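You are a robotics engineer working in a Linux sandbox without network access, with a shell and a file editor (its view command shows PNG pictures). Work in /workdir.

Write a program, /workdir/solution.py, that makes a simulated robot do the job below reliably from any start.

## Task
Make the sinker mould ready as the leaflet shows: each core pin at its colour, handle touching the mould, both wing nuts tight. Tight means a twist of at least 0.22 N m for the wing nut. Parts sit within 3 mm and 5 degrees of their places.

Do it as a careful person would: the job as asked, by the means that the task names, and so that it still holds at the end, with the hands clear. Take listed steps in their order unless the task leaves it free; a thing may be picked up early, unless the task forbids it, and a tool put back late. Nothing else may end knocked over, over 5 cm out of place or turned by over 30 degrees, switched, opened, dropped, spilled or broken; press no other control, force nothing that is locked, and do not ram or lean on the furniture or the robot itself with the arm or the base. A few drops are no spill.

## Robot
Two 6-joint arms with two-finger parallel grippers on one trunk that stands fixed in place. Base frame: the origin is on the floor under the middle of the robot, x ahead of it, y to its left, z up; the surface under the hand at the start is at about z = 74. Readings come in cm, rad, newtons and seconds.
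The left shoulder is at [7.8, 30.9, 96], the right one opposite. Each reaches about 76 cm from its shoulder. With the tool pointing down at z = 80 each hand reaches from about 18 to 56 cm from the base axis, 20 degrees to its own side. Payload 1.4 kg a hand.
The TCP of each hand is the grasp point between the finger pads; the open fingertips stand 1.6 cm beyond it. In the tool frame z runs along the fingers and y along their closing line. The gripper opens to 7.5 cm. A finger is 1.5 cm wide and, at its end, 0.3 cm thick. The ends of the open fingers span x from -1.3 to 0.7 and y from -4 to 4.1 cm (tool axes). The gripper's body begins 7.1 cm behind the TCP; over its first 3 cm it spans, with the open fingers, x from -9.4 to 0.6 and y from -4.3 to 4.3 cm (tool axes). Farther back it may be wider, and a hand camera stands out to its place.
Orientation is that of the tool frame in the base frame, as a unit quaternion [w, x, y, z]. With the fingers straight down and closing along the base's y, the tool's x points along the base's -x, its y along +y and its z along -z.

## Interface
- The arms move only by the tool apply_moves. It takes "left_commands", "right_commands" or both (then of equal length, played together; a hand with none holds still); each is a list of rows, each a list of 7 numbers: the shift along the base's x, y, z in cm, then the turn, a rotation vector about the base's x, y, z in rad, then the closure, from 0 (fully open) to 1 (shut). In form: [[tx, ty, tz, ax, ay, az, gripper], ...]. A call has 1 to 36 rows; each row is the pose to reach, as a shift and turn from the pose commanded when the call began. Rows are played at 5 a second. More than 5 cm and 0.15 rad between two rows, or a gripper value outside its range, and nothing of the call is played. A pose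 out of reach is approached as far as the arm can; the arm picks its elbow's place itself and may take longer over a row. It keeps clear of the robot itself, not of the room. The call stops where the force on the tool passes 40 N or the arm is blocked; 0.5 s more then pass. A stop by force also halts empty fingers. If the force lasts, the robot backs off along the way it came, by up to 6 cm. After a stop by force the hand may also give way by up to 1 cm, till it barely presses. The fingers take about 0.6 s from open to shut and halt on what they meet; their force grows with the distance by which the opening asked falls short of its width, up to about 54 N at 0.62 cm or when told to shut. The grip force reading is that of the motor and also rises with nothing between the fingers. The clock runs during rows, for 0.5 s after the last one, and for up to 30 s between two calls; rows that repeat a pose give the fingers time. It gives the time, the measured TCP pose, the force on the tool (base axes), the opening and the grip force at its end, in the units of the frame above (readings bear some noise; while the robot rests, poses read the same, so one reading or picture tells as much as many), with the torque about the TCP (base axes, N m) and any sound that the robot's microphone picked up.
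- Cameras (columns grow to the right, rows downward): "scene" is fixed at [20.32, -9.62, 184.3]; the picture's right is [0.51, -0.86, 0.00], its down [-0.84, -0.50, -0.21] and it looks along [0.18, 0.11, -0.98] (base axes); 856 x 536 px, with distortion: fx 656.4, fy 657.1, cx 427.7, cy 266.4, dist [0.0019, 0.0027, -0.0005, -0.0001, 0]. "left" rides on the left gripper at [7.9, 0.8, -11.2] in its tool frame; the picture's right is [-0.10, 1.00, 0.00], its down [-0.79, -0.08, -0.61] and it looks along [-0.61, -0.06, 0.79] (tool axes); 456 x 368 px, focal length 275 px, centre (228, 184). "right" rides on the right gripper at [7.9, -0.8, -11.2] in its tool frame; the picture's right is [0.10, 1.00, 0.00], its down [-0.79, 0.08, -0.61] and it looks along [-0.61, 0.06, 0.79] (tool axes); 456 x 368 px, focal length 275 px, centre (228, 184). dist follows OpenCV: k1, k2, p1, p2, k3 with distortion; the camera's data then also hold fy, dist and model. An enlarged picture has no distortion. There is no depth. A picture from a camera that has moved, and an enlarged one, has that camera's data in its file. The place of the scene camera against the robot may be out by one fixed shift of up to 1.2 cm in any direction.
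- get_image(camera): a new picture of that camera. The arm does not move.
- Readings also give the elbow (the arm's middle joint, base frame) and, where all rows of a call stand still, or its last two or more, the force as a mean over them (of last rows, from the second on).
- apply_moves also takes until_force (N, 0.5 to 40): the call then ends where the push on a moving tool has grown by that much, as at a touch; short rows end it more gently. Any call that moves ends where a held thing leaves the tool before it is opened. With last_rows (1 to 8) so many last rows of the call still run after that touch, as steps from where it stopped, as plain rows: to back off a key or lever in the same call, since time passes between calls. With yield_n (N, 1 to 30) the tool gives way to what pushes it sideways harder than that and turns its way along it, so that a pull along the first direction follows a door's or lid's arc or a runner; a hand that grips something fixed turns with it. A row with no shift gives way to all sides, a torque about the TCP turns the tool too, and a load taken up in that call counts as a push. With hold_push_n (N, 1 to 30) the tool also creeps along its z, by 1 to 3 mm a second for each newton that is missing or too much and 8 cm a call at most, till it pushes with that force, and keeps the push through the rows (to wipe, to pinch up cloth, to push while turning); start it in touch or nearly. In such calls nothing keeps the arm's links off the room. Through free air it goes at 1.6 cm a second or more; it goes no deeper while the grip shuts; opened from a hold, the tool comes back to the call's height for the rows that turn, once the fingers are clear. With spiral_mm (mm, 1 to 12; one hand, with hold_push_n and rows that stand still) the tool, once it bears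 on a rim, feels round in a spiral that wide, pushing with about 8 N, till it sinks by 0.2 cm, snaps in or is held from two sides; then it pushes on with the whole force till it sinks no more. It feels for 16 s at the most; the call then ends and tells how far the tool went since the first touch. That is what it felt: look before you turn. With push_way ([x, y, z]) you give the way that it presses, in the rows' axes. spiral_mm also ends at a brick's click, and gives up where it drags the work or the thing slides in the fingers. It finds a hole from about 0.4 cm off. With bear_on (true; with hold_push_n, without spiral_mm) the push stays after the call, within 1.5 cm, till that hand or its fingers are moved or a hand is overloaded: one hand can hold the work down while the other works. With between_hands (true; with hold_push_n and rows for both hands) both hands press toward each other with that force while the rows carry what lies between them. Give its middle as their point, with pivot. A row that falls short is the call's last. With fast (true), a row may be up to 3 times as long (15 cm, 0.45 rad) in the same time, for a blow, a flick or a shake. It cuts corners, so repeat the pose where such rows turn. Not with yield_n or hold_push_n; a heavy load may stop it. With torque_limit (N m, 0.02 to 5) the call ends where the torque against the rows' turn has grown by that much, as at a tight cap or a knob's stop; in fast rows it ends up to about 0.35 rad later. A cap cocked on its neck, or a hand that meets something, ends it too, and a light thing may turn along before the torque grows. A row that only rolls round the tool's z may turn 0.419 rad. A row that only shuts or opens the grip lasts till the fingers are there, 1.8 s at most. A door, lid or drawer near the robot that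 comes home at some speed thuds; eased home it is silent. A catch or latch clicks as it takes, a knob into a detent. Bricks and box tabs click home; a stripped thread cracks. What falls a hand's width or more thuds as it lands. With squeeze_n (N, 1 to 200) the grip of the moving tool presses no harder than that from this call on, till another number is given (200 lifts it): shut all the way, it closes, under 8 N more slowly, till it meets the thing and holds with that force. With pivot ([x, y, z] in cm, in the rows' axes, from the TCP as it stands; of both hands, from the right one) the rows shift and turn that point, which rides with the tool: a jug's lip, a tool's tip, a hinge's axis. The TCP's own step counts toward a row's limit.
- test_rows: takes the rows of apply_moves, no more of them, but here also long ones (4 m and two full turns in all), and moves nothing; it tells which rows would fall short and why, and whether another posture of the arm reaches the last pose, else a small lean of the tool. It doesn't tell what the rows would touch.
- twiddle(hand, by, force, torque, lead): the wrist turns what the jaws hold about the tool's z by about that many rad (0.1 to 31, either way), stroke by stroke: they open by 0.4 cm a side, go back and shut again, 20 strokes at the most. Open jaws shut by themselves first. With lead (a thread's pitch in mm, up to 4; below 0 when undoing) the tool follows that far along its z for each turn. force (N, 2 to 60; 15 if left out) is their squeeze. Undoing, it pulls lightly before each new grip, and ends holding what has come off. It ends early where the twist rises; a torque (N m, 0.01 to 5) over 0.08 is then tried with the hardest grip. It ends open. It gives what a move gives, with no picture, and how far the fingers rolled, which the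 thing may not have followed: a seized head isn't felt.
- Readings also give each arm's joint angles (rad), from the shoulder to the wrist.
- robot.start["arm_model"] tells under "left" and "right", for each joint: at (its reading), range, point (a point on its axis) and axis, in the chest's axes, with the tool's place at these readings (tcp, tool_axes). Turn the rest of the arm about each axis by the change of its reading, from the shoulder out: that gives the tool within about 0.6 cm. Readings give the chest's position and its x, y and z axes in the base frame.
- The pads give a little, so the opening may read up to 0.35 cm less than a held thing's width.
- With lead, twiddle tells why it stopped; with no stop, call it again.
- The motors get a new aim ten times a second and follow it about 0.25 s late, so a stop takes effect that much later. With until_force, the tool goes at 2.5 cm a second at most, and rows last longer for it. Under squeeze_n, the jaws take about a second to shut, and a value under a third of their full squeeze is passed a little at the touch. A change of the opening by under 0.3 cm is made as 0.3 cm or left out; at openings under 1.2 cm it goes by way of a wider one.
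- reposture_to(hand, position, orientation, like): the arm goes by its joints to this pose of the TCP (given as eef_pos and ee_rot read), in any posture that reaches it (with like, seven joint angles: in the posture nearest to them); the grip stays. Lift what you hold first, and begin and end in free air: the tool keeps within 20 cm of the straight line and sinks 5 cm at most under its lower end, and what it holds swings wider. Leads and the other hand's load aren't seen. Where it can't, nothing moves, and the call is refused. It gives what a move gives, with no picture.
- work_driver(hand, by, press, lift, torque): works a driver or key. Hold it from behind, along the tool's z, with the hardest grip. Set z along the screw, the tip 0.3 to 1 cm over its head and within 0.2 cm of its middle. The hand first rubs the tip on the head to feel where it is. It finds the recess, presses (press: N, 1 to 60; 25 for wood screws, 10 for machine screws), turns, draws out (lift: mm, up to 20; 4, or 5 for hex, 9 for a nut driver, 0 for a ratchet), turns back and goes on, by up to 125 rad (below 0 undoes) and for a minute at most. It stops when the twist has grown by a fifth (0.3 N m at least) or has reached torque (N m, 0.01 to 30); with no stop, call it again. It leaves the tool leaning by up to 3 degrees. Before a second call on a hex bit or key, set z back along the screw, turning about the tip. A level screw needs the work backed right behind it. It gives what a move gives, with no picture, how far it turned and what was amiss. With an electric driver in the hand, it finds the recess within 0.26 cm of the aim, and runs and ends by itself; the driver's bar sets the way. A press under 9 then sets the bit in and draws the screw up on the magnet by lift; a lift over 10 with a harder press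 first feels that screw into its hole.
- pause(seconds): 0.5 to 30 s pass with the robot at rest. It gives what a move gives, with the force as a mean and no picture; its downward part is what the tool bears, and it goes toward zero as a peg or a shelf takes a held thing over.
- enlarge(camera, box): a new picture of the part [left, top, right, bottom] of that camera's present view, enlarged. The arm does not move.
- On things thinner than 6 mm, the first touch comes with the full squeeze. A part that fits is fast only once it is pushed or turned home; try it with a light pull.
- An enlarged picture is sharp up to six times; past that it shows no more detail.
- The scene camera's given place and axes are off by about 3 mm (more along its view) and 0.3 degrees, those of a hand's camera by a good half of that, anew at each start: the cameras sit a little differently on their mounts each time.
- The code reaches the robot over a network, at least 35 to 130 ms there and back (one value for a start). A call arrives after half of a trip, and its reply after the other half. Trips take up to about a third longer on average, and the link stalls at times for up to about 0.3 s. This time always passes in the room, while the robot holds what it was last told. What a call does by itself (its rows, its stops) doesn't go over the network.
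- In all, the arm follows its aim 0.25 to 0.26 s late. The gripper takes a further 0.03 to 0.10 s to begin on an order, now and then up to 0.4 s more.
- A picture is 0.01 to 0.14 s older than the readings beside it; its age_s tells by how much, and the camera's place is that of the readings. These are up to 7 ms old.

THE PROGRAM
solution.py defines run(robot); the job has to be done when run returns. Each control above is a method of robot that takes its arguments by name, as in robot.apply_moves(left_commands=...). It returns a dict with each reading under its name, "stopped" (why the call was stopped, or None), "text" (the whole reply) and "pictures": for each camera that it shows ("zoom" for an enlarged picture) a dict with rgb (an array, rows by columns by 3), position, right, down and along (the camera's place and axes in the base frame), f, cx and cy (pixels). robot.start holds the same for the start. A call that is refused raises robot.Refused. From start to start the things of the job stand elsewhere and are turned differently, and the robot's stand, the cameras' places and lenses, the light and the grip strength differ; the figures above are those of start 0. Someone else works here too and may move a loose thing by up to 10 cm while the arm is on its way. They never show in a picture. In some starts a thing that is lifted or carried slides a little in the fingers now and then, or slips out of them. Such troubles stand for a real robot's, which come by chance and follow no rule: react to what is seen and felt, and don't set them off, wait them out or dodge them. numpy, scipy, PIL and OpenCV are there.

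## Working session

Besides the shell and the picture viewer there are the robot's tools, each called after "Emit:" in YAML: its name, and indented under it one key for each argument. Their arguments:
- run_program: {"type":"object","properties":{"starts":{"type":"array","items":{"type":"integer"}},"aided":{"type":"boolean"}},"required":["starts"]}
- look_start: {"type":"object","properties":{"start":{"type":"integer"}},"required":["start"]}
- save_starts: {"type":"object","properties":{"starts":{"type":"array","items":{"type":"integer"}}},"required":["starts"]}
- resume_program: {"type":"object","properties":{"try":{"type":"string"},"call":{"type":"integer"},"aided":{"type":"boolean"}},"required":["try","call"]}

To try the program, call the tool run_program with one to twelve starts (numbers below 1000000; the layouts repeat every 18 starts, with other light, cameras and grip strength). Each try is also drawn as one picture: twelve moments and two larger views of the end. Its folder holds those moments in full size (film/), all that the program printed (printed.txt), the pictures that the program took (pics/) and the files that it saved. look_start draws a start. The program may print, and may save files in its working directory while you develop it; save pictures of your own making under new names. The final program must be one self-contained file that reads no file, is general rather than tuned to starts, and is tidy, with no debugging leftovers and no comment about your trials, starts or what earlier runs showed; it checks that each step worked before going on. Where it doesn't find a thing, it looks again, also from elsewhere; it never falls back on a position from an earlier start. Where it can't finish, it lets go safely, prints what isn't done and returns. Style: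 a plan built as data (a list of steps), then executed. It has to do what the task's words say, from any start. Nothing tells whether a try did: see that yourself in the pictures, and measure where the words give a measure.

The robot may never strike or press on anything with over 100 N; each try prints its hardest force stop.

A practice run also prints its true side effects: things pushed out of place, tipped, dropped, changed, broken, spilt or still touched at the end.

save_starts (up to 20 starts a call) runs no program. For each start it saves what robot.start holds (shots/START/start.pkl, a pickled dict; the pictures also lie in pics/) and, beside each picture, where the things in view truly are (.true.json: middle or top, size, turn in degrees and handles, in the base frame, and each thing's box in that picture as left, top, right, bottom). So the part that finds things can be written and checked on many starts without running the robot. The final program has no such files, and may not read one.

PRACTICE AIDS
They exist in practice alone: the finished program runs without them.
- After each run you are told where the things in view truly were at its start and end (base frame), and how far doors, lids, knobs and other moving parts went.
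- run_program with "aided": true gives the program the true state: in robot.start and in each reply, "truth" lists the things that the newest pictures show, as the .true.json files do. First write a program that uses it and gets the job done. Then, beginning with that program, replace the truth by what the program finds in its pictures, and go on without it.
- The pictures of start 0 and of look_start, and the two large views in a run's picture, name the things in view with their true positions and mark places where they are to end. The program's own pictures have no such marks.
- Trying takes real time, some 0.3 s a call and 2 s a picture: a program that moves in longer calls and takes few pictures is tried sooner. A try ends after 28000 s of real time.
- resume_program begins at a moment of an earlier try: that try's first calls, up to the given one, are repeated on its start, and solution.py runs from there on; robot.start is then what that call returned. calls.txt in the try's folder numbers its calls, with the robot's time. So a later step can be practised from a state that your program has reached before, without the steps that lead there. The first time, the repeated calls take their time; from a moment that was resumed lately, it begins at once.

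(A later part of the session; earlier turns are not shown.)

```bash
cd /workdir/dev; cat p90_hands.py p92_nuts.py
```

```text
# ---------------------------------------------------------------- picking up and putting down

SLIP = spread_of((0.3, 0.03, 0.3), (1.5, 9, 3))


class Hands(Bench):
    """Moves parts about."""

    def __init__(self, robot):
        super().__init__(robot)
        self.span, self.wobble, self.last_seen = 0.0, None, vec(45, 0, TABLE)

    def free_spots(self, part):
        """Up to three places on the table with room for the part and the fingers: in the middle and to each side."""
        grid = np.array([(x, y, TABLE) for x in range(28, 44, 2) for y in range(-36, 37, 3)], float)
        room = min(part.shape.radius + 3.5, 9)
        for shape, T in self.obstacles(part):
            grid = grid[shape.distances(T, grid + 0.5 * EZ, room) >= room]
        return [min(grid, key=lambda spot: norm(spot[:2] - (32, y))) for y in (0, 18, -18) if len(grid)]

    def plan_route(self, name, seats):
        """The loose part of this name that is easiest to bring to one of the seats, and its route."""
        arms, best = list(self.arms.values()), (None, None)
        for stops in (0, 1, 2):
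            for part in self.loose(name) if best[1] is None or (stops == 1 and best[1].cost > STOP + 2) else []:
                bound = best[1].cost if best[1] else math.inf
                route = best_route(arms, part.kind, part.T, seats, self.free_spots(part), self.obstacles(part), stops, bound)
                best = (part, route) if route else best
        if best[1] is None:
            raise Trouble('neither arm can bring the %s to its place' % name)
        return best

    def fetch(self, name, seats):
        """Takes up a part of this name so that it can be brought to one of the seats, and gives that move.

        On the way the part may be put on the table, to be stood up or left to the other arm."""
        for _ in range(4):
            self.hunt(name, 1, self.last_seen)
            part, route = self.plan_route(name, seats)
            self.pick(part, route.move)
            if route.stop is None:
                return route.move
            self.set_down(route.move.arm, route.move.goal, route.move.release, route.stop)
        raise Trouble('the %s does not lie as it should' % name)

    def lose(self, part):
        self.parts.remove(part)
        self.last_seen = part.middle()

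    def grasp(self, part, move):
        """Shuts the fingers on the part as the move says."""
        arm, held = move.arm, inv(move.pick) @ part.T
        out = way_out(move.pick)
        clear = (apply(part.T, part.shape.points) @ out).max() - (apply(move.pick, arm.gripper()[0].points) @ out).min() + 0.4
        arm.closure = 1 - move.opening / JAWS
        self.travel(arm, shifted(move.pick, max(HOVER, clear + 1) * out))
        for height in (clear, 0.25, 0):
            self.look(arm)
            if not self.observe(arm, part, 0.9 if height == clear else 0.3):
                self.lose(part)
                raise Trouble('the %s is not where it was' % part.name)
            target = part.T @ inv(held)
            if clearance(target, move.opening, self.obstacles(part)) < -0.25:
                raise Trouble('there is no room for the fingers at the %s' % part.name)
            if height:
                arm.line_to(shifted(target, height * out), 0.8)
            if height != 0.25:
                arm.settle(shifted(target, height * out), (0, 0, 1), 0.1, 0.3 if height else 0.1, 2.5)
        arm.grip(0)
        if not -0.45 < arm.width - move.width < 0.25:
            width = arm.width
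            self.let_go(arm, move.opening)
            part.spread = part.spread + spread_of(0.3, 10)
            raise Trouble('the fingers closed to %.1f cm on the %s' % (width, part.name))
        self.holding, self.held, self.span = part, self.gripped(inv(arm.tool()) @ part.T, held), move.width
        self.wobble = spread_of((0.08, 0.03, 0.08), (1, 3, 2))

    def pick(self, part, move):
        arm = move.arm
        self.grasp(part, move)
        arm.payload = part.kind.mass
        arm.line_to(shifted(arm.tool(), HOVER * EZ), 0.7, free=False)
        self.look(arm)
        self.check_hold(arm)

    @staticmethod
    def gripped(before, planned):
        """Where the closing fingers bring a part: it keeps its place along their faces."""
        miss = gap(before, planned)
        return nudge(planned, miss * (1, 0, 1, 0, 1, 0))

    def check_hold(self, arm):
        """Measures how the part sits in the hand."""
        part, tool = self.holding, arm.tool()
        part.put(part.anchor, tool @ self.held, part.spread)
        if arm.width < 0.4 * self.span:
            raise Trouble('the %s has left the fingers' % part.name)
        view, others = self.close_up(arm, part)[0].moved(arm.eye()), [(shape, inv(tool) @ T) for shape, T in self.in_view(arm, part)]
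        firm = sight(view, others, part.shape, self.held, self.wobble + spread_of(0.01, 0.2))
        slid = sight(view, others, part.shape, self.held, self.wobble + SLIP, 0.8)
        seen = slid if slid.quality > firm.quality + 0.08 else firm
        if seen.quality < 0.4:
            raise Trouble('the %s has shifted in the fingers' % part.name)
        sightline = unit(apply(self.held, part.shape.solids[0].middle) - arm.eye()[:3, 3])
        if seen is firm and part.shape.radius < 3:  # The size of a small part tells its distance worse than the grasp did.
            seen = seen._replace(T=shifted(seen.T, sightline * (sightline @ gap(self.held, seen.T)[:3])))
        self.held, self.wobble = seen.T, seen.spread

    def let_go(self, arm, opening):
        """Opens the fingers and draws them off."""
        if self.holding:
            T = arm.tool() @ self.held
            self.holding.put(self.nearest_fixture(T[:3, 3]), T, spread_of(0.25, 6))
        self.holding, arm.payload = None, 0.0
        arm.aim_here()
        arm.grip(opening)
        arm.line_to(shifted(arm.tool(), HOVER * way_out(arm.tool())), 0.8, free=False)
        arm.resync()

    def set_down(self, arm, goal, opening, stop):
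        """Puts the part on the table at a goal frame, and sees whether it comes to lie at the stop."""
        part = self.holding
        self.travel(arm, shifted(goal @ inv(self.held), 2 * EZ))
        self.look(arm)
        self.check_hold(arm)
        target = shifted(goal @ inv(self.held), 0.2 * EZ)
        arm.line_to(shifted(target, 0.2 * EZ), 0.5)
        arm.settle(target, self.held[:3, 3], 0.4, 0.15, 2)
        arm.feel(1.5)
        stop = shifted(stop, ((arm.tool() @ self.held)[:3, 3] - goal[:3, 3]) * (1, 1, 0))
        self.let_go(arm, opening + 0.8)
        part.put(part.anchor, stop, spread_of((0.5, 0.5, 0.1), (3, 3, 12)))
        self.look(arm)
        if not self.observe(arm, part, 1.2):
            self.lose(part)
            self.recognise(stop[:3, 3] * (1, 1, 0) + TABLE * EZ, [part.name])

    def put_aside(self, arm):
        """Gets rid of the part in the hand, on a free piece of the table."""
        part, kind = self.holding, self.holding.kind
        for rest in kind.rests:
            for spot in sorted(self.free_spots(part), key=lambda spot: norm(spot - shoulder(arm.hand))):
                goals = set_downs(kind, rest, spot, arm.tool() @ self.held, self.held)
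                _, goal, opening = placings(arm, self.held, goals, self.span, self.obstacles())
                if goal is not None:
                    return self.set_down(arm, goal, opening, at_rest(kind, rest, goal, spot))
        goal = standing(part.shape, DOWN @ self.held[:3, :3], self.free_spots(part)[0])
        self.set_down(arm, goal, self.span + 1.4, goal)

    def recover(self):
        """Brings the hand clear and empty after trouble."""
        arm = self.active
        if arm is None:
            return
        if self.holding and arm.width < 0.4 * self.span:
            self.holding.put(self.holding.anchor, arm.tool() @ self.held, self.holding.spread)
            self.lose(self.holding)
            self.holding, arm.payload = None, 0.0
        if not self.holding:
            return self.let_go(arm, max(arm.width + 1.4 * (arm.closure == 1), (1 - arm.closure) * JAWS))
        arm.line_to(shifted(arm.tool(), HOVER * EZ), 0.5, free=False)
        arm.resync()
        self.put_aside(arm)

    # Work at the mould. Frames and points are in the mould's frame here.

    def placed(self, arm):
        """The held part's frame."""
        return inv(self.mould.T) @ arm.tool() @ self.held

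    def watch(self, arm, point):
        """Measures the mould round one of its points, and the part in the hand."""
        self.look(arm, (apply(self.mould.T, point), 9))
        self.check_hold(arm)

    def align(self, arm, goal, point, height, across, turn):
        """Brings the part so high over its goal that lowering the shoulder will land it there.

        point is the point at which that counts most; across (cm) and turn (degrees) are the tolerances."""
        pulses = 0
        for _ in range(5):
            self.watch(arm, point)
            tip = apply(self.held @ inv(goal), point)
            way = arm.descent(tip)
            target = shifted(self.mould.T @ goal @ inv(self.held), way * height / way[2])
            miss = gap(target, arm.tool())
            if norm(miss[:3]) > 1.1 or miss[2] > 0.5 * height or pulses == 8:
                arm.line_to(shifted(target, 0.4 * EZ), 0.6, free=miss[2] < 0)
            pulses = arm.settle(target, tip, across, 0.16, turn, way)
            if norm(miss[:3]) < 0.4 and not pulses:
                return

    def touched(self, arm, point, sunk):
        """The part has come down on a surface that it seems to be so far under: it must be nearer to the camera."""
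        sightline = unit(apply(inv(arm.tool()) @ self.mould.T, point) - arm.eye()[:3, 3])
        rise = -(arm.tool()[:3, :3] @ sightline)[2]
        self.held = shifted(self.held, sightline * float(np.clip(-sunk * rise / (rise ** 2 + 0.01), -0.5, 0.5)))

    def engage(self, arm, entry, point, depth, approach):
        """Lowers the part from its entry pose into a hole or over a stud, by depth or more."""
        for attempt in range(10):
            aside = 0.07 * (attempt > 2) * vec(math.cos(2.4 * attempt), math.sin(2.4 * attempt), 0)
            self.align(arm, shifted(entry, aside), point + aside, *approach)
            arm.feel(2)
            for _ in range(4):
                before = self.placed(arm)[2, 3]
                if before > entry[2, 3] - depth:
                    arm.feel(2, 2.5)
                if before - self.placed(arm)[2, 3] < 0.1:
                    break
            self.watch(arm, point)
            sunk = entry[2, 3] - self.placed(arm)[2, 3]
            if sunk > depth - 0.15:
                return
            self.touched(arm, point, sunk)
        raise Trouble('the %s would not go on' % self.holding.name)

    def sink(self, arm, goal):
        """Lowers a part that is on its studs, till it is at its goal or goes no farther."""
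        for _ in range(8):
            left = self.placed(arm)[2, 3] - goal[2, 3]
            if left < 0.15:
                return
            arm.line_to(self.mould.T @ shifted(goal, max(0.0, left - 0.7) * EZ) @ inv(self.held), 0.2, free=False)
            if self.placed(arm)[2, 3] - goal[2, 3] > left - 0.15:
                arm.feel(3, 2)
                if self.placed(arm)[2, 3] - goal[2, 3] > left - 0.15:
                    return

    def press(self, point, force):
        """Presses down on a point with the shut fingertips."""
        at = apply(self.mould.T, point)
        options = [(arm, tool_for(at, spin[:3, 1], rad(lean), 0)) for arm in self.arms.values() for spin in SPINS for lean in range(0, 47, 9)]
        cost, arm, T = min(((strain(arm, T) + (arm is not self.active) + abs(inverse(arm.hand, T)[0][5]), arm, T) for arm, T in options
                            if clearance(shifted(T, 0.6 * EZ), 0, self.obstacles()) > 0.3), key=lambda option: option[0])
        if cost == math.inf:
            raise Trouble('neither arm can press there')
        arm.closure = 1.0
        self.travel(arm, shifted(T, 2.5 * EZ))
        self.look(arm)
        arm.line_to(shifted(T, apply(self.mould.T, point) - at + 0.5 * EZ), 0.5)
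        arm.feel(force / 3)
        arm.feel(force)
        arm.aim_here()
        arm.line_to(shifted(arm.tool(), HOVER * EZ), 0.8, free=False)
        arm.resync()
        return arm
# ---------------------------------------------------------------- screwing the wing nuts

NOTCH, PITCH = rad(6), 0.125
TWIST = 0.45


def hub_grip(at, heading, lean):
    """The tool frame that holds an upright nut by its hub."""
    return tool_for(at + 0.7 * EZ, rot(EZ * heading)[:, 1], lean, 0.42)


class Wrench:
    """The strokes that an arm can make round a stud. A heading is counted in notches."""

    def __init__(self, arm, at, things):
        self.arm, self.sweeps = arm, {}
        for lean in np.radians([0, 8, 15, 22, 28, 34, 40, 46]):
            grips = [hub_grip(at, k * NOTCH, lean) for k in range(60)]
            free = [strain(arm, T) < math.inf and clearance(T, 2.0, things) > 0.05 for T in grips]
            self.sweeps[lean] = [next(n for n in range(61) if n == 60 or not free[k - n]) - 1 for k in range(60)]

    def strokes(self, wings):
        """(notches to turn, heading against the wings, lean) of the strokes that can begin with the wings at a heading."""
        return [(sweeps[(wings + off) % 60], off, lean) for lean, sweeps in self.sweeps.items()
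                for off in (*range(-3, 4), *range(27, 34))]

    def best(self, wings, enough=32):
        """The stroke that goes far enough with the least lean and the squarest grip."""
        return max(self.strokes(wings), key=lambda s: min(s[0], enough) - 4 * abs(s[2] - rad(15)) - 0.3 * abs(wrap(s[1], 30)))

    def worth(self):
        """The mean number of notches to a stroke, or 0 where the wings can get out of reach."""
        turns = [self.best(wings)[0] for wings in range(30)]
        return float(np.mean(turns)) * (min(turns) > 0)


class Fitter(Hands):
    """Screws nuts down."""

    def read_nut(self, arm, nut):
        """Measures the height and the heading of a nut on its stud. Tells whether it is there."""
        view, others = self.close_up(arm, nut)
        spread = spread_of((0.02, 0.02, 0.12), (0.7, 0.7, 8)) + self.mould.doubt(arm, nut.middle())
        seen = sight(view, others, NUT, nut.T, spread, 0.3)
        if seen.quality < 0.8:
            tries = [sight(view, others, NUT, nut.T @ spin, spread + spread_of((0, 0, 0.25), 0), 0.4) for spin in SPINS[:12]]
            seen = max(tries, key=lambda s: s.quality * s.count)
        if seen.quality < 0.55:
            return False
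        nut.put(self.mould, flat(*nut.T[:2, 3], (seen.T[2, 3] + nut.T[2, 3]) / 2, yaw_of(seen.T)), seen.spread)
        return True

    def take_hub(self, wrench, nut, enough):
        """Grips the nut's hub, and gives the angle through which it can be turned from there."""
        arm, lift = wrench.arm, 0.0
        for _ in range(6):
            wings = round(yaw_of(nut.T) / NOTCH)
            notches, off, lean = wrench.best(wings, enough)
            arm.closure = 1 - 4.4 / JAWS
            self.travel(arm, shifted(hub_grip(nut.T[:3, 3], (wings + off) * NOTCH, lean), 2.2 * EZ))
            self.look(arm, (nut.middle(), 9))
            if not self.read_nut(arm, nut):
                raise Trouble('the nut is not on its stud')
            if abs(wrap(yaw_of(nut.T) - (wings + off) * NOTCH, math.pi)) > 3.9 * NOTCH:
                continue
            target = hub_grip(nut.T[:3, 3] + lift * EZ, (wings + off) * NOTCH, lean)
            arm.line_to(shifted(target, 0.1 * EZ), 0.6)
            arm.settle(target, (0, 0, 1), 0.16, 0.14, 3)
            arm.grip(0)
            if 1.3 < arm.width < 1.85:
                return notches * NOTCH
            lift += 0.15 if arm.width > 1.5 else -0.15
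            self.let_go(arm, 4.4)
        raise Trouble('the nut could not be gripped')

    def turn_nut(self, arm, nut, angle, pace):
        """Turns the gripped nut on by an angle. Tells whether the twist rose to its limit before that."""
        start, axis, n = arm.tool(), frame(nut.T[:3, 3]), int(angle / pace) + 1
        turns = [flat(0, 0, -PITCH * a / (2 * math.pi), -a) for a in np.linspace(0, angle, n + 1)[1:]]
        try:
            arm.follow([arm.joints_for(axis @ turn @ inv(axis) @ start) for turn in turns], free=False, torque_limit=TWIST)
            limited = False
        except Stopped as stop:
            if 'torque' not in str(stop):
                raise
            limited = True
        done = max(0.0, angle + wrap(yaw_of(start @ inv(arm.tool())) - angle) - limited * rad(25))
        nut.put(self.mould, nut.T @ flat(0, 0, -PITCH * done / (2 * math.pi), -done), nut.spread)
        return limited

    def screw_down(self, nut, seat):
        """Turns a nut that is on its stud, stroke by stroke, till it is on its seat and twice stands up to the full twist."""
        wrench = max((Wrench(arm, seat[:3, 3], self.obstacles(nut)) for arm in self.arms.values()), key=Wrench.worth)
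        if not wrench.worth():
            raise Trouble('neither arm can reach round the nut')
        arm, limited, total = wrench.arm, 0, 0.0
        while total < 2 * math.pi * 1.5 / PITCH:
            angle = self.take_hub(wrench, nut, 12 if limited else 32)
            height, wings = nut.T[2, 3] - seat[2, 3], yaw_of(nut.T)
            limited = limited + 1 if self.turn_nut(arm, nut, angle, 0.14 if height > 0.1 else 0.07) else 0
            self.let_go(arm, 4.4)
            total += max(angle, 1.0)
            if limited > 1:
                self.look(arm, (nut.middle(), 9))
                if self.read_nut(arm, nut) and abs(wrap(wings - yaw_of(nut.T), math.pi)) < rad(12):
                    if height > 0.25:
                        raise Trouble('the nut is stuck above its seat')
                    return
        raise Trouble('the nut does not get tight')
```

```bash
cd /workdir/dev; cat p95_job.py xr.py xs.py build.py
```

```text
# ---------------------------------------------------------------- the job

# A step: the part that it is about, that part's seat in the mould's frame, the method that gets it there,
# and the titles of the earlier steps whose parts it covers.
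Step = namedtuple('Step', 'title part seat method covers', defaults=[()])

# How a part goes in: the heights over its seat at which it enters, is surely in, and is let go;
# then the height from which it is lowered, and the tolerances there across (cm) and in its turn (degrees).
Entry = namedtuple('Entry', 'meets caught released approach')
ENTRIES = {'dowel': Entry(1.6, 0.95, 0.8, (0.35, 0.05, 1.5)),
           'top': Entry(STUD_TOP, STUD_TOP - 0.8, 0.6, (0.5, 0.06, (1, 1, 0.3))),
           'washer': Entry(1.9, 1.25, 1.0, (0.35, 0.06, 2)),
           'nut': Entry(0.8, 0.2, 0.0, (0.35, 0.06, 2))}
OVER_DOWELS = vec(0, 1.9, TOP_THICK)
GONE = np.full(6, 99.0)


class Job(Fitter):
    """Carries out steps, and keeps track of which of them hold."""

    def __init__(self, robot):
        super().__init__(robot)
        self.plan, self.done = [], {}

    # The methods of the steps.

    def bring(self, step, rise):
        """Brings the step's part over its seat, and gives the arm, the seat as the part is turned, and the opening to let go."""
        alike = SPINS if step.part == 'nut' else KINDS[step.part].alike
        move = self.fetch(step.part, [self.mould.T @ shifted(step.seat, rise * EZ) @ turn for turn in alike])
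        return move.arm, shifted(inv(self.mould.T) @ move.goal, -rise * EZ), move.release

    def hover(self, arm, goal):
        self.travel(arm, self.mould.T @ goal @ inv(self.held))

    def put_on(self, step):
        """Lets a part down into its hole or over its studs."""
        entry = ENTRIES[step.part]
        arm, seat, opening = self.bring(step, entry.released)
        self.hover(arm, shifted(seat, (entry.meets + 2.5) * EZ))
        point = seat[:3, 3] * (1, 1, 0) + EZ * (0 if step.part == 'dowel' else STUD_TOP)
        self.engage(arm, shifted(seat, entry.meets * EZ), point, entry.meets - entry.caught, entry.approach)
        if step.part == 'top':
            self.sink(arm, shifted(seat, entry.released * EZ))
        if step.part == 'nut':
            seat = flat(*seat[:3, 3], yaw_of(self.placed(arm)))
        self.leave(arm, step, seat, opening)
        if step.part == 'top':
            self.press(OVER_DOWELS, 8)

    def lay_in(self, step):
        """Lays a pin in its groove and slides it in."""
        arm, seat, opening = self.bring(step, 0)
        self.hover(arm, shifted(seat, 2.5 * EZ))
        self.align(arm, shifted(seat, -0.3 * EY), seat[:3, 3] * (1, 0, 0), 0.45, 0.05, (2, 2, 0.6))
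        arm.feel(2)
        arm.feel(1.5, 1.5)
        self.slide_in(arm, seat)
        self.leave(arm, step, seat, opening)

    def slide_in(self, arm, seat):
        """Pushes the pin in the hand along its groove till its handle touches the mould."""
        for force in (3, 4, 6):
            arm.push(self.mould.T[:3, :3] @ vec(0, force, -1))
            self.watch(arm, seat[:3, 3])
            if self.placed(arm)[1, 3] > seat[1, 3] - 0.1:
                return

    def tighten(self, step):
        nut = self.done[step.covers[-1]]
        self.screw_down(nut, self.mould.T @ step.seat)
        self.done[step.title] = nut

    def leave(self, arm, step, seat, opening):
        """Lets go of the step's part on its seat."""
        part = self.holding
        self.let_go(arm, opening)
        part.put(self.mould, self.mould.T @ seat, spread_of(0.03, 0.5))
        part.home, self.done[step.title] = True, part

    # Checks and repairs.

    def miss(self, arm, part):
        """How far a part is off its seat, as a nudge in the mould's axes, seen from where the arm last looked.

        It is GONE if the part does not show where it should, and None if too little of that place shows."""
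        view, others = self.close_up(arm, part)
        if part.name == 'dowel' and any(other.name == 'top' for other in self.done.values()):
            end = apply(part.T, [0.25 * spin[:3, 0] + 1.4 * EZ * np.sign(part.T[2, 2]) for spin in SPINS])
            if not view.inside(view.project(end)).all() or arm.gripper()[0].blocks(arm.tool(), view.camera[:3, 3], end, 0.2).any():
                return None
            return np.zeros(6) if paint_at(view, end) == 'yellow' else GONE
        if len(edges(view, part.shape, part.T, others)) < {'top': 350, 'washer': 20}.get(part.name, 45):
            return None
        if part.name == 'nut':
            return np.zeros(6) if self.read_nut(arm, part) and part.local[2, 3] < STUD_TOP - 0.5 else GONE
        leeway = spread_of((0.04, 0.4, 0.08) if part.kind.name == 'pin' else (0.04, 0.04, 0.4), 4, self.mould.T)
        seen = sight(view, others, part.shape, part.T, leeway + self.mould.doubt(arm, part.middle()), 0.6)
        return turned_by(self.mould.T).T @ gap(seen.T, part.T) if seen.quality > 0.6 else GONE

    def inspect(self, part):
        """The part's miss, looked at again from other sides while it seems to be off its seat."""
        misses = []
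        for bearing in (None, 0, 30, -30):
            if bearing is not None:
                self.go_and_see(part.middle(), 30 if part.name == 'top' else 20, bearing)
            miss = self.miss(self.active, part) if self.active else None
            if miss is not None:
                if seated(part, miss):
                    return miss
                misses.append(miss)
        return min(misses, key=norm, default=np.zeros(6))

    def mend(self, part, miss):
        """Pushes a pin or the top home if it is just short of its seat. Tells whether it was."""
        if part.name == 'top' and norm(miss[:2]) < 0.4 and miss[2] < 1.4:
            self.look(self.press(OVER_DOWELS + np.clip(-300 * miss[4], -6, 6) * EX, 14))
            return True
        if part.kind.name != 'pin' or max(abs(miss[0]), abs(miss[2])) > 0.2 or abs(miss[1]) > 1.5:
            return False
        seat, pose = part.local, shifted(part.T, self.mould.T[:3, 1] * miss[1])
        move = best_move(list(self.arms.values()), part.kind, pose, lambda held: [(pose, 0)], self.obstacles(part))
        if move:
            part.put(self.mould, pose, spread_of((0.04, 0.15, 0.04), 1, self.mould.T))
            try:
                self.grasp(part, move)
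                self.slide_in(move.arm, seat)
                self.let_go(move.arm, move.release)
            except Trouble:
                self.recover()
            part.put(self.mould, self.mould.T @ seat, spread_of(0.03, 0.5))
            self.look(move.arm)
        return move is not None

    def review(self, titles):
        """Makes sure that the parts of these steps are on their seats."""
        if self.active and titles:
            self.look(self.active)
        for title in titles:
            part = self.done[title]
            miss = self.inspect(part)
            for _ in range(2):
                if not seated(part, miss) and self.mend(part, miss):
                    miss = self.inspect(part)
            if not seated(part, miss / 2):
                self.done = {title: other for title, other in self.done.items() if other is not part}
                self.lose(part)
                self.recognise(vec(*self.last_seen[:2], self.floor_under(self.last_seen)), [part.name])
                raise Trouble('not as it should be: ' + title)

    def uncover(self, step):
        """Takes off what has been put over a step's seat."""
        for later in reversed(self.plan):
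            if later.title in self.done and step.title in later.covers:
                part = self.done[later.title]
                if part.name == 'nut' and part.local[2, 3] < 2.3:
                    raise Trouble('the nut over it is screwed on')
                self.uncover(later)
                spot, kind = self.free_spots(part)[0], part.kind
                goals = functools.partial(set_downs, kind, kind.rests[0], spot, part.T)
                move = best_move(list(self.arms.values()), kind, part.T, goals, self.obstacles(part))
                if move is None:
                    raise Trouble('the %s over it cannot be taken off' % part.name)
                part.home = False
                del self.done[later.title]
                self.pick(part, move)
                self.set_down(move.arm, move.goal, move.release, at_rest(kind, kind.rests[0], move.goal, spot))

    # The run.

    def carry_out(self, plan):
        """Does the first step that does not hold, till all do or one keeps failing."""
        self.plan, troubles = plan, Counter()
        while True:
            step = next((step for step in plan if step.title not in self.done), None)
            try:
                if step is None:
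                    return self.review([step.title for step in plan if step.part != 'dowel'])
                self.uncover(step)
                self.review(step.covers)
                step.method(self, step)
                self.review([step.title, *step.covers])
            except Trouble as trouble:
                title = step.title if step else 'last look'
                print('%s: %s' % (title, trouble))
                troubles[title] += 1
                self.recover()
                if troubles[title] > 5:
                    return


def seated(part, miss):
    if part.kind.name == 'pin':
        return miss[1] > -0.1 and norm(miss[:3]) < 0.2 and norm(miss[[3, 5]]) < rad(2.5)
    return norm(miss[:3]) < (0.14 if part.name == 'top' else 0.2) and norm(miss[3:5]) < rad(2 if part.name == 'top' else 4)


def make_plan(colours):
    """The leaflet's steps, for the colours of the labels from left to right."""
    dowels = [Step(side + ' dowel in its hole', 'dowel', frame(HOLES[side] - 0.2 * EZ), Job.put_on) for side in SIDE]
    pins = [Step('%s pin in groove %d' % (colour, i + 1), colour + ' pin', frame((GROOVES[i], -2.8, 0), turn_between(EZ, EY)), Job.lay_in)
            for i, colour in enumerate(colours)]
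    top = [Step('top on the mould', 'top', frame(), Job.put_on, [step.title for step in dowels + pins])]
    washers = [Step(side + ' washer on its stud', 'washer', frame(STUDS[side] + 1.6 * EZ), Job.put_on, [top[0].title])
               for side in SIDE]
    nuts = [Step(side + ' nut on its stud', 'nut', frame(STUDS[side] + 2.5 * EZ), Job.put_on, [washer.title])
            for side, washer in zip(SIDE, washers)]
    tight = [Step(side + ' nut tight', 'nut', frame(STUDS[side] + 1.8 * EZ), Job.tighten, [*nut.covers, nut.title])
             for side, nut in zip(SIDE, nuts)]
    return dowels + pins + top + washers + nuts + tight


def run(robot):
    job = Job(robot)
    plan = make_plan(job.take_stock())
    job.carry_out(plan)
    for arm in job.arms.values():
        job.park(arm)
    print('Not done:', [step.title for step in plan if step.title not in job.done])
exec(open('/workdir/dev/common.py').read())
print=log
def trace(cls,name,after=lambda s,r,*a:'',before=None):
    f=getattr(cls,name)
    def g(s,*a,**k):
        if before:log('>',name,before(s,*a))
        t=time.process_time()
        try:r=f(s,*a,**k)
        except Trouble as e:log('X',name,repr(e));raise
        log('<',name,after(s,r,*a),'cpu %.0f'%(time.process_time()-t) if time.process_time()-t>3 else '');return r
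    setattr(cls,name,g)
def key(p):return p.name.split()[0]
def held(s,arm):return f"{where(s,arm)} {[t for t in tru(key(s.holding)) if norm(vec(*t[0])-s.placed(arm)[:3,3])<3.5]}" if s.holding else ''
def pose(p):return p and f'{p.name} {p.middle().round(1)} tilt {deg(tilt_of(p.T)):.0f} yaw {deg(yaw_of(p.T)):.0f}'
trace(Job,'plan_route',lambda s,r,*a:f'{pose(r[0])} {mv(r[1].move)} goal lean {deg(tilt_of(r[1].move.goal@inv(r[0].T)@r[1].move.pick@FLIP)):.0f} stop {None if r[1].stop is None else r[1].stop[:3,3]}')
trace(Job,'pick',lambda s,r,p,m:f'w {m.arm.width} held {s.held[:3,3]} vs plan {gap(s.held,inv(m.pick)@STATE["pT"])}',lambda s,p,m:STATE.update(pT=p.T) or '')
trace(Job,'align',lambda s,r,arm,*a:held(s,arm))
trace(Job,'touched',lambda s,r,arm,pt,sunk:f'sunk {sunk:.2f} '+held(s,arm))
trace(Job,'engage',lambda s,r,arm,*a:held(s,arm))
trace(Job,'sink',lambda s,r,arm,*a:held(s,arm))
trace(Job,'set_down',lambda s,r,*a:[pose(p) for p in s.parts if not p.home and p.middle()[0]<45 and p.middle()[2]<75.6 and abs(p.middle()[1])<28])
trace(Job,'press',lambda s,r,*a:tru('top'))
trace(Job,'miss',lambda s,r,arm,p:f'{p.name} {None if r is None else "GONE" if r is GONE else str(r[:3])+str(np.degrees(r[3:]).round(1))} {[t for t in tru(key(p)) if norm(vec(*t[0])-p.local[:3,3])<2.2]}')
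trace(Job,'take_hub',lambda s,r,w,n,e:f'{w.arm.hand} {deg(r):.0f} deg lean {deg(tilt_of(w.arm.tool()@FLIP)):.0f} w {w.arm.width} z {n.local[2,3]:.2f} yaw {deg(yaw_of(n.local))%180:.0f} {[t for t in tru("nut") if t[0][0]*n.local[0,3]>0]}')
trace(Job,'turn_nut',lambda s,r,a,*x:f'{r} T {a.torque} {tru("nut") if r else ""}')
trace(Job,'take_stock',lambda s,r:f'{r}\n   '+'\n   '.join(pose(p) for p in s.parts if 'pin' not in p.name))
for n in('recover','put_aside','mend','locate'):
    if hasattr(Job,n):trace(Job,n,lambda s,r,*a:r)
def checkpointed(name):
    f=getattr(Job,name)
    def g(s,step):
        if not s.holding:save(s,'before '+step.title)
        return f(s,step)
    setattr(Job,name,g)
for n in('put_on','lay_in','tighten'):checkpointed(n)
_run,_Job,_stock=run,Job,Job.take_stock
def take_stock(s):
    if not getattr(s,'colours',None):s.colours=_stock(s)
    return s.colours
Job.take_stock=take_stock
def run(robot):
    global Job
    hook(robot)
    if robot.start['time_s']>0:
        B=load(robot,_Job,'/workdir/runs/'+open('/workdir/dev/resume.txt').read().strip())
        class M(type):
            def __call__(c,r):return B
        Job=M('Job',(_Job,),{})
    try:_run(robot)
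    except Exception:builtins.print(traceback.format_exc()[-500:]);log(traceback.format_exc())
    finish();LOG.flush()
    L=open('log.txt').read().split('\n');builtins.print('\n'.join([l[:150] for l in L if '] X ' in l][:0]+[l[:150] for l in L[-2:]]))
_co=_Job.carry_out
def carry_out(s,plan):
    global TWIST
    _co(s,plan);save(s,'end');nut=s.done['left nut tight'];W=max((Wrench(a,nut.T[:3,3],s.obstacles(nut)) for a in s.arms.values()),key=Wrench.worth)
    for TWIST in(.7,.9,1.1,1.4,1.8):
        log('TWIST',TWIST);ang=s.take_hub(W,nut,20);s.turn_nut(W.arm,nut,ang,.05);s.let_go(W.arm,4.4)
_Job.carry_out=carry_out
"build.py [extra dev file]: concatenates the parts into ../solution.py"
import sys,glob
s=''
for f in sorted(glob.glob('/workdir/dev/p[0-9][0-9]_*.py')):
    t=open(f).read()
    if 'p10' in f:t=t[t.index('# ---'):]
    s+=t.rstrip('\n')+('\n\n' if 'p00' in f else '\n\n\n')
s=s.rstrip('\n')+'\n'
open('/workdir/dev/core.py','w').write(s)
for f in sys.argv[1:]: s+='\n\n'+open(f).read()
open('/workdir/solution.py','w').write(s)
```

```bash
cd /workdir/dev; cat p30_vision.py p60_find.py
```

```text
# ---------------------------------------------------------------- model-based vision

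# What an edge looks like from outside to inside, over the channels red, green, blue, yellowness, colourfulness.
ANY, BRIGHT, DARK = np.zeros(5), vec(0.6, 0.6, 0.6, 0, 0), vec(-0.6, -0.6, -0.6, 0, 0)
BRASS, GREY, COLOUR = vec(0, 0, 0, 1, 0), vec(0, 0, 0.5, -1, -0.5), vec(0, 0, 0, 0, 1)


class Solid:
    """A convex piece. With a look, its outline counts as an edge of the shape."""

    def __init__(self, points, look=None):
        self.points, self.look = np.asarray(points, float), look
        self.planes = np.unique(np.round(ConvexHull(self.points).equations, 4), axis=0)
        self.middle = (self.points.max(0) + self.points.min(0)) / 2
        self.radius = np.linalg.norm(self.points - self.middle, axis=1).max()

    def blocks(self, eye, ray, far, grow):
        """Which of the rays from the eye enter the piece before they are `far` long."""
        to = self.middle - eye
        hit = to @ to - (ray @ to) ** 2 < (self.radius + abs(grow)) ** 2
        if hit.any():
            rate = ray[hit] @ self.planes[:, :3].T
            t = (grow - self.planes[:, 3] - self.planes[:, :3] @ eye) / np.where(abs(rate) < 1e-9, 1e-9, rate)
            enter, leave = np.where(rate < 0, t, -1e9).max(1), np.where(rate >= 0, t, 1e9).min(1)
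            hit[hit] = (enter < leave) & (enter < far[hit]) & (leave > 0)
        return hit

    def distance(self, P):
        """A lower bound of the points' distances from the piece, below 0 inside it."""
        return (P @ self.planes[:, :3].T + self.planes[:, 3]).max(-1)


def box(x, y, z, look=None):
    return Solid([(a, b, c) for a in x for b in y for c in z], look)


def turned(profile, at=(0, 0, 0), axis=EZ, look=None, n=32):
    """A body of revolution from (height, radius) pairs."""
    R = turn_between(EZ, axis)
    angles = np.arange(n) * 2 * math.pi / n
    return Solid([at + R @ vec(r * math.cos(a), r * math.sin(a), h) for h, r in profile for a in angles], look)


def line(a, b, faces, inward=(0, 0, 0), look=ANY, weight=1.0, step=0.3):
    """Edge samples as rows: point, tangent, the normals of two faces, the inward side, look, weight."""
    a, b = np.array(a, float), np.array(b, float)
    n = max(2, round(norm(b - a) / step))
    return [np.r_[a + (b - a) * (i + 0.5) / n, unit(b - a), faces[0], faces[-1], inward, look, weight] for i in range(n)]


def ring(middle, r, look=ANY, weight=1.0, n=20, normal=EZ, long=None):
    rows = []
    for a in (np.arange(n) + 0.5) * 2 * math.pi / n:
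        c, s = math.cos(a), math.sin(a)
        if long is None or abs(c) > 0.5:
            out, along = vec(r * c, (long or r) * s, 0), vec(-r * s, (long or r) * c, 0)
            rows.append(np.r_[middle + out, unit(along), normal, normal, -out, look, weight])
    return rows


class Shape:
    """A rigid thing: convex pieces, and edges marked on them."""

    def __init__(self, solids, marks=()):
        self.solids, self.marks = solids, np.array(marks).reshape(-1, 21)
        self.points = np.vstack([s.points for s in solids])
        self.radius = np.linalg.norm(self.points, axis=1).max()

    def blocks(self, T, eye, P, grow):
        ray = (P - eye) @ T[:3, :3]
        far, eye = np.linalg.norm(ray, axis=1), apply(inv(T), eye)
        return np.any([s.blocks(eye, ray / far[:, None], far - 0.05, grow) for s in self.solids], axis=0)

    def distances(self, T, P, limit=2.0):
        """The points' distances from the shape, up to a limit."""
        P, result = apply(inv(T), P), np.full(len(P), limit)
        for s in self.solids:
            near = ((P - s.middle) ** 2).sum(1) < (s.radius + limit) ** 2
            if near.any():
                result[near] = np.minimum(result[near], s.distance(P[near]))
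        return result


class View:
    """A picture, with the camera's frame in whatever frame the fit is made."""

    def __init__(self, picture, camera):
        self.rgb, self.f, self.centre = picture['rgb'], picture['f'], vec(picture['cx'], picture['cy'])
        self.camera = camera
        self.size = vec(*self.rgb.shape[1::-1])
        c = cv2.GaussianBlur(self.rgb.astype(np.float32), (0, 0), 0.8)
        r, g, b = cv2.split(c)
        wood = float(np.clip(np.median((g[::8, ::8] + 1) / (b[::8, ::8] + 1)), 1.3, 2.0))
        self.channels = [r, g, b, 1.5 * (g - wood * b), np.maximum(np.maximum(r, g), b) - np.minimum(np.minimum(r, g), b)]

    def moved(self, camera):
        other = copy.copy(self)
        other.camera = camera
        return other

    def project(self, P):
        X = apply(inv(self.camera), P)
        return self.centre + self.f * X[..., :2] / np.maximum(X[..., 2:], 0.1)

    def ray(self, pixel):
        pixel = np.asarray(pixel, float)
        return np.concatenate([(pixel - self.centre) / self.f, np.ones(pixel.shape[:-1] + (1,))], -1) @ self.camera[:3, :3].T

    def on_level(self, pixel, z):
        ray, eye = self.ray(pixel), self.camera[:3, 3]
        return eye + ray * (z - eye[2]) / np.minimum(ray[..., 2:], -1e-3)

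    def inside(self, pixel, margin=3):
        return ((pixel > margin) & (pixel < self.size - margin)).all(-1)

    def feature(self, look):
        return sum(float(w) * c for w, c in zip(look, self.channels))

    def sample(self, pixel):
        """The channels at an array (a, b, 2) of picture points."""
        at = (pixel - 0.5).astype(np.float32)
        return np.stack([cv2.remap(c, at, None, cv2.INTER_LINEAR, borderMode=cv2.BORDER_REPLICATE) for c in self.channels], -1)


def outline(view, solid, T, spacing=4.0):
    """Points on a convex piece's outline, with the picture's inward normals there."""
    u = view.project(apply(T, solid.points))
    hull = cv2.convexHull(u.astype(np.float32), returnPoints=False).ravel()
    hull = np.r_[hull, hull[0]]
    side = np.diff(u[hull], axis=0)
    run = np.r_[0, np.cumsum(np.linalg.norm(side, axis=1) + 1e-9)]
    count = int(np.clip(run[-1] / spacing, 12, 140))
    s = (np.arange(count) + 0.5) * run[-1] / count
    i = np.searchsorted(run, s) - 1
    t = ((s - run[i]) / (run[i + 1] - run[i]))[:, None]
    return solid.points[hull[i]] * (1 - t) + solid.points[hull[i + 1]] * t, unit(side[i])[:, ::-1] * (-1, 1)


def edges(view, shape, T, others=()):
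    """The shape's edge points that show: in its own frame, with picture normals, looks and weights."""
    eye = view.camera[:3, 3]
    own_eye = apply(inv(T), eye)
    found = [np.zeros((0, 11))]
    if len(shape.marks):
        M = shape.marks
        back = unit(own_eye - M[:, :3])
        M = M[np.maximum((back * M[:, 6:9]).sum(1), (back * M[:, 9:12]).sum(1)) > 0.12]
        M = M[~shape.blocks(T, eye, apply(T, M[:, :3]), -0.06)]
        u, along, inward = (view.project(apply(T, M[:, :3] + 0.01 * d)) for d in (0, M[:, 3:6], M[:, 12:15]))
        n = unit(along - u)[:, ::-1] * (1, -1)
        found.append(np.c_[M[:, :3], n * np.where((n * (inward - u)).sum(1) < 0, -1, 1)[:, None], M[:, 15:]])
    for solid in shape.solids:
        if solid.look is not None:
            P, n = outline(view, solid, T)
            free = np.ones(len(P), bool)
            for other in shape.solids:
                if other is not solid:
                    far = np.linalg.norm(P - own_eye, axis=1) + (1e3 if other.look is solid.look else 0.05)
                    free &= ~other.blocks(own_eye, unit(P - own_eye), far, 0.02)
            found.append(np.c_[P, n, np.tile(solid.look, (len(P), 1)), np.ones(len(P))][free])
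    E = np.vstack(found)
    E = E[view.inside(view.project(apply(T, E[:, :3])))]
    for other, frame_of_other in others:
        E = E[~other.blocks(frame_of_other, eye, apply(T, E[:, :3]), 0.07)]
    return E


def contrast(slope, look):
    """How strongly the slopes (point, step, channel) show edges of the points' looks."""
    signed = np.maximum((slope * look[:, None]).sum(-1), 0)
    return np.where(look.any(1)[:, None], signed, np.linalg.norm(slope[..., :3], axis=-1))


def seek(view, u, n, look, reach):
    """For each edge point, the offset along its normal to the best edge within reach, and that edge's strength."""
    step = max(0.5, reach / 12)
    k = np.arange(-reach - 2 * step, reach + 2.01 * step, step)
    along = n[:, ::-1] * (1, -1)
    profile = sum(view.sample(u[:, None] + k[None, :, None] * n[:, None] + j * along[:, None]) for j in (-1.5, 0, 1.5)) / 3
    m = contrast(profile[:, 2:] - profile[:, :-2], look) / math.sqrt(2 * step)
    k = k[2:-2]
    a, b, c = m[:, :-2], m[:, 1:-1], m[:, 2:]
    score = (b > a) * (b >= c) * b * np.exp(-0.5 * (k / (0.7 * reach)) ** 2)
    best = np.arange(len(u)), score.argmax(1)
    a, b, c = a[best], b[best], c[best]
    return k[best[1]] + step * np.clip(0.5 * (a - c) / np.minimum(a - 2 * b + c, -1e-6), -0.5, 0.5), b * (score[best] > 0)


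def motion(view, T, E):
    """How far each edge point moves along its normal, in pixels, for a nudge of T."""
    P = apply(T, E[:, :3])
    X = apply(inv(view.camera), P)
    g = np.c_[E[:, 3:5], -(E[:, 3:5] * X[:, :2]).sum(1) / X[:, 2]] * (view.f / X[:, 2:]) @ view.camera[:3, :3].T
    return np.c_[g, np.cross(P - T[:3, 3], g)]


Fit = namedtuple('Fit', 'T quality count information pull')


def fit(views, shape, T, spread, others=(), reaches=(8, 5, 3, 2, 2), start=None, bloom=0.01):
    """Fits the shape's pose to the views. spread is the covariance of the nudge from T that is thought likely,
    and bloom the pixels by which the shape may look too large or too small all round.

    quality is the share of the edge points that found an edge where they belong; information and pull are the
    normal equations of the pictures alone, for a nudge of the fitted pose."""
    prior, expected = np.linalg.inv(spread), T
    T = T if start is None else start
    for reach in reaches:
        seen = []
        for view in views:
            E = edges(view, shape, T, others)
            if len(E):
                u = view.project(apply(T, E[:, :3]))
                offset, strength = seek(view, u, E[:, 3:5], E[:, 5:10], reach)
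                seen.append((view, E, u + offset[:, None] * E[:, 3:5], strength))
        if not seen:
            return Fit(expected, 0.0, 0, np.zeros((6, 6)), np.zeros(6))
        strength = np.concatenate([s[3] for s in seen])
        weight = np.concatenate([s[1][:, 10] for s in seen])
        outward = np.concatenate([((m - view.project(T[:3, 3])) * E[:, 3:5]).sum(1) for view, E, m, _ in seen])
        outward = outward / max(abs(outward).max(), 1)
        for _ in range(4):
            r = np.concatenate([((m - view.project(apply(T, E[:, :3]))) * E[:, 3:5]).sum(1) for view, E, m, _ in seen])
            J = np.vstack([motion(view, T, E) for view, E, _, _ in seen])
            w = weight * np.minimum(strength / 12, 1) / (1 + (r / (0.35 * reach)) ** 2) ** 2 * min(1, 150 / len(r))
            K = np.c_[J, bloom * np.ones(len(r)), 10 * bloom * outward, r]
            N = K.T @ (K * w[:, None])
            N = N - N[:, 6:8] @ np.linalg.solve(N[6:8, 6:8] + np.eye(2), N[6:8])
            H, g = N[:6, :6], N[:6, 8]
            step = np.linalg.solve(H + prior, g + prior @ gap(expected, T))
            T, g = nudge(T, step), g - H @ step
    good = (abs(r) < 0.5 * reaches[-1]) & (strength > 4)
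    return Fit(T, float(weight @ good / weight.sum()), int(good.sum()), H, g)


def spread_of(shift, turn, R=np.eye(3)):
    """Covariance of a nudge from its standard deviations (cm, degrees) along the axes R."""
    S = np.zeros((6, 6))
    S[:3, :3] = R[:3, :3] @ np.diag(np.ones(3) * np.square(shift)) @ R[:3, :3].T
    S[3:, 3:] = R[:3, :3] @ np.diag(np.ones(3) * np.square(np.radians(turn))) @ R[:3, :3].T
    return S


def slide(view, shape, T, reach, others=(), step=1.0):
    """The pose, shifted across the view by up to reach pixels, at which the shape's edges match best, and a score."""
    E = edges(view, shape, T, others)
    if len(E) < 8:
        return T, 0.0
    E = E[np.linspace(0, len(E) - 1, min(len(E), 120)).astype(int)]
    u = view.project(apply(T, E[:, :3]))
    k = np.arange(-reach, reach + 0.01, step)
    grid = np.stack(np.meshgrid(k, k), -1).reshape(-1, 2)
    at, across = u[:, None] + grid, E[:, None, 3:5] * max(1.0, 0.75 * step)
    score = E[:, 10] @ np.minimum(contrast(view.sample(at + across) - view.sample(at - across), E[:, 5:10]), 30) / E[:, 10].sum()
    best = (score * (1 - 0.1 * (grid ** 2).sum(1) / reach ** 2)).argmax()
    depth = apply(inv(view.camera), apply(T, E[:, :3]))[:, 2].mean()
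    return nudge(T, np.r_[view.camera[:3, :2] @ grid[best] * depth / view.f, 0, 0, 0]), float(score[best])
# ---------------------------------------------------------------- finding things

TABLE_COLOUR, WOOD, STEEL, SLATE = (110, 75, 55), (195, 160, 105), (150, 150, 150), (55, 62, 68)


def patch(x, y, z, colour, step=1.6):
    xs, ys = (np.linspace(a, b, max(1, round((b - a) / step))) for a, b in (x, y))
    return [(a, b, z, *colour) for a in xs for b in ys]


def surround(x, y, z):
    """Table top round a rectangle."""
    return sum((patch(a, b, z, TABLE_COLOUR) for a, b in ((x, (y[0], y[0])), (x, (y[1], y[1])), ((x[0], x[0]), y), ((x[1], x[1]), y))), [])


def rim(x, y, z, colour):
    return [(*p[:3], *colour) for p in surround(x, y, z)]


SKETCHES = {
    'mould': patch((-11.5, 11.5), (-1.8, 1.8), 0, STEEL) + patch((-13, 13), (-5, -5), -2, SLATE) + surround((-15.5, 15.5), (-9.5, 6.5), -3)
    + patch((-13, -10), (-7, -6), -2.2, SLATE, 0.7) + patch((10, 13), (-7, -6), -2.2, SLATE, 0.7),
    'pin board': rim((-11, 11), (-8.5, 8.5), BOARD, WOOD) + patch((-9, 9), (4.5, 5), BOARD, WOOD) + surround((-13.3, 13.3), (-11, 11.5), 0),
    'clamp board': patch((-12.5, 12.5), (-7.5, -1), BOARD, WOOD, 2.2) + patch((-11.8, 11.8), (2.7, 6.3), 3.6, STEEL)
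    + surround((-15, 15), (-10, 12), 0)}


def tone(rgb):
    """Brightness and two hues, on scales that the light does not change."""
    r, g, b = np.moveaxis(np.log(np.asarray(rgb, np.float32) + 12), -1, 0)
    return np.stack([0.5 * g, b - r, g - r], -1)


def sketch_search(view, hidden, sketch, z, taken):
    """The likeliest place of a fixture on the table, by a sketch of its colours, and its score."""
    sketch, step = np.array(sketch, float), 0.8
    xs, ys = np.arange(14, 94, step), np.arange(-80, 80, step)
    want, layers, margin = tone(sketch[:, 3:]), {}, 24
    want -= want.mean(0)
    for level in np.unique(sketch[:, 2]):
        u = view.project(np.stack(np.broadcast_arrays(xs[:, None], ys, z + level), -1))
        shown = view.inside(u) * (cv2.remap(hidden, u.astype(np.float32), None, cv2.INTER_NEAREST) == 0)
        seen = tone(cv2.blur(view.sample(u)[..., :3], (2, 2))) * shown[..., None]
        layers[level] = np.dstack([seen, (seen ** 2).sum(-1), shown]).astype(np.float32)
    found, room = [], 1
    for T in taken:
        room = room * (np.hypot(xs[margin:-margin, None] - T[0, 3], ys[margin:-margin] - T[1, 3]) > 18)
    for yaw in np.radians(np.arange(-130, -49, 4)):
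        cells = np.round(apply(flat(0, 0, 0, yaw), sketch[:, :3])[:, :2] / step).astype(int) + margin
        total = both = 0
        for (i, j), level, colour in zip(cells, sketch[:, 2], want):
            part = layers[level][i:len(xs) - 2 * margin + i, j:len(ys) - 2 * margin + j]
            total, both = total + part, both + np.dstack([part[..., :3] @ colour, part[..., 4:] * colour])
        n = np.maximum(total[..., 4], 1)
        together = both[..., 0] - (total[..., :3] * both[..., 1:]).sum(-1) / n
        score = (2 * together - 0.6 * (total[..., 3] - (total[..., :3] ** 2).sum(-1) / n)) / (want ** 2).sum() * room
        i, j = np.unravel_index(score.argmax(), score.shape)
        found.append((float(score[i, j]), flat(xs[i + margin], ys[j + margin], z, yaw)))
    return max(found, key=lambda f: f[0])


def silhouette(view, shape, T, scale=1.0):
    """A mask of where the shape shows."""
    mask = np.zeros((view.size[::-1] * scale).astype(int), np.uint8)
    for solid in shape.solids:
        X = apply(inv(view.camera) @ T, solid.points)
        u = np.clip(view.centre + view.f * X[:, :2] / np.maximum(X[:, 2:], 0.3), -1e4, 1e4)
        cv2.fillConvexPoly(mask, cv2.convexHull(np.int32((u * scale - 0.5) * 8)), 1, cv2.LINE_8, 3)
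    return mask


class Fixture:
    """Something that stands flat on the table, and whose place is part of the belief."""

    def __init__(self, belief, name, shape, z):
        self.belief, self.name, self.shape, self.z, self.found = belief, name, shape, z, False
        self.place = belief.add(np.zeros(3), [20, 20, 0.5])

    @property
    def T(self):
        x, y, yaw = self.belief.x[self.place]
        return flat(x, y, self.z, yaw)

    def forget(self, T):
        """Starts afresh from a rough place."""
        self.belief.fade(self.place, 0, vec(10, 10, 0.3))
        self.belief.x[self.place] = T[0, 3], T[1, 3], yaw_of(T)

    def appearance(self, arm, assumed):
        """Where it should appear to the arm's camera, if that is drawn at an assumed frame; and its slope."""
        camera, A = arm.camera_slope()
        T, shift = self.T, assumed @ inv(camera)
        A = -carried(T[:3, 3] - camera[:3, 3]) @ A
        A[[0, 1, 5], range(self.place.start, self.place.stop)] = 1
        return shift @ T, turned_by(shift) @ A

    def doubt(self, arm, point):
        """How unsure the camera's pose against this fixture is, as the spread of a thing at a point."""
        T, A = self.appearance(arm, arm.camera())
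        A = carried(point - T[:3, 3]) @ A
        return A @ self.belief.P @ A.T + spread_of(0.04, 0.2)

    def measure(self, arm, views, others):
        """The best fit in pictures that the arm took from where it is."""
        camera = arm.camera()
        views = [view.moved(camera) for view in views]
        T, A = self.appearance(arm, camera)
        spread = A @ self.belief.P @ A.T + spread_of(0.03, 0.1)
        E = edges(views[0], self.shape, T, others)
        if len(E) < 40:
            return None
        J = motion(views[0], T, E)
        doubt = math.sqrt(((J @ spread) * J).sum(1).mean())
        fitted = fit(views, self.shape, T, spread, others, (4, 3, 2)) if doubt < 2 else None
        if fitted is None or fitted.quality < 0.7:
            reach = np.clip(3 * doubt, 8, 24)
            wider = spread + spread_of(0.1, 0.2)
            start = slide(views[0], self.shape, T, reach, others, max(1.0, reach / 12))[0]
            start = fit(views[:1], self.shape, T, wider, others, (8, 6, 4, 3), start).T
            second = fit(views, self.shape, T, wider, others, (4, 3, 2), start)
            fitted = second if fitted is None or second.quality > fitted.quality + 0.03 else fitted
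        return fitted

    def accept(self, arm, fitted):
        camera = arm.camera()
        self.belief.update(lambda: self.appearance(arm, camera), fitted)
        self.found = True


def spots(view, hidden, look):
    """Small patches of a look, as (strength, pixel)."""
    feature = np.clip(view.feature(look) + 60, 0, 255)
    feature = cv2.GaussianBlur(feature, (0, 0), 1.2) - np.maximum(cv2.medianBlur(feature.astype(np.uint8), 31), 60)
    peaks = np.argwhere((feature >= cv2.dilate(feature, np.ones((13, 13)))) & (feature > 24) & (hidden == 0))
    return [(float(feature[i, j]), vec(j + 0.5, i + 0.5)) for i, j in peaks]


def match(view, shape, look, poses, reach):
    """(score, pose) for each pose, shifted across the view by up to reach cm to where its silhouette suits best."""
    eye = view.camera[:3, 3]
    depth = float((poses[0][:3, 3] - eye) @ view.camera[:3, 2])
    scale = min(1.0, 9 * depth / view.f)
    pad = int(9 * reach)
    feature = cv2.resize(view.feature(look), tuple((view.size * scale).astype(int)), interpolation=cv2.INTER_AREA)
    low = float(np.median(feature))
    feature = np.pad(np.clip(feature - low, 0, 0.6 * (feature.max() - low)), pad)
    ranked = []
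    for T in poses:
        mask = silhouette(view, shape, T, scale)
        if mask.any():
            x, y, w, h = cv2.boundingRect(cv2.dilate(mask, np.ones((9, 9))))
            window = feature[y:y + h + 2 * pad, x:x + w + 2 * pad]
            covered = cv2.matchTemplate(window, mask[y:y + h, x:x + w].astype(np.float32), cv2.TM_CCORR)
            _, score, _, (i, j) = cv2.minMaxLoc(covered)
            shift = view.camera[:3, :2] @ vec(i - pad, j - pad) * depth / view.f / scale
            ranked.append((score / math.sqrt(mask.sum()), frame(T[:3, 3] + shift, T)))
    return sorted(ranked, key=lambda r: -r[0])


def paint_at(view, points):
    """The colour that most of these points have, or None."""
    pixels = view.project(points)
    r, g, b = view.sample(pixels[None])[0, :, :3].T + 8
    votes = {'blue': b > 1.35 * r, 'red': r > 2 * g, 'yellow': (g > 2.1 * b) & (r < 1.6 * g)}
    colour = max(votes, key=lambda name: votes[name].sum())
    return colour if (votes[colour] & view.inside(pixels)).mean() > 0.3 else None
```

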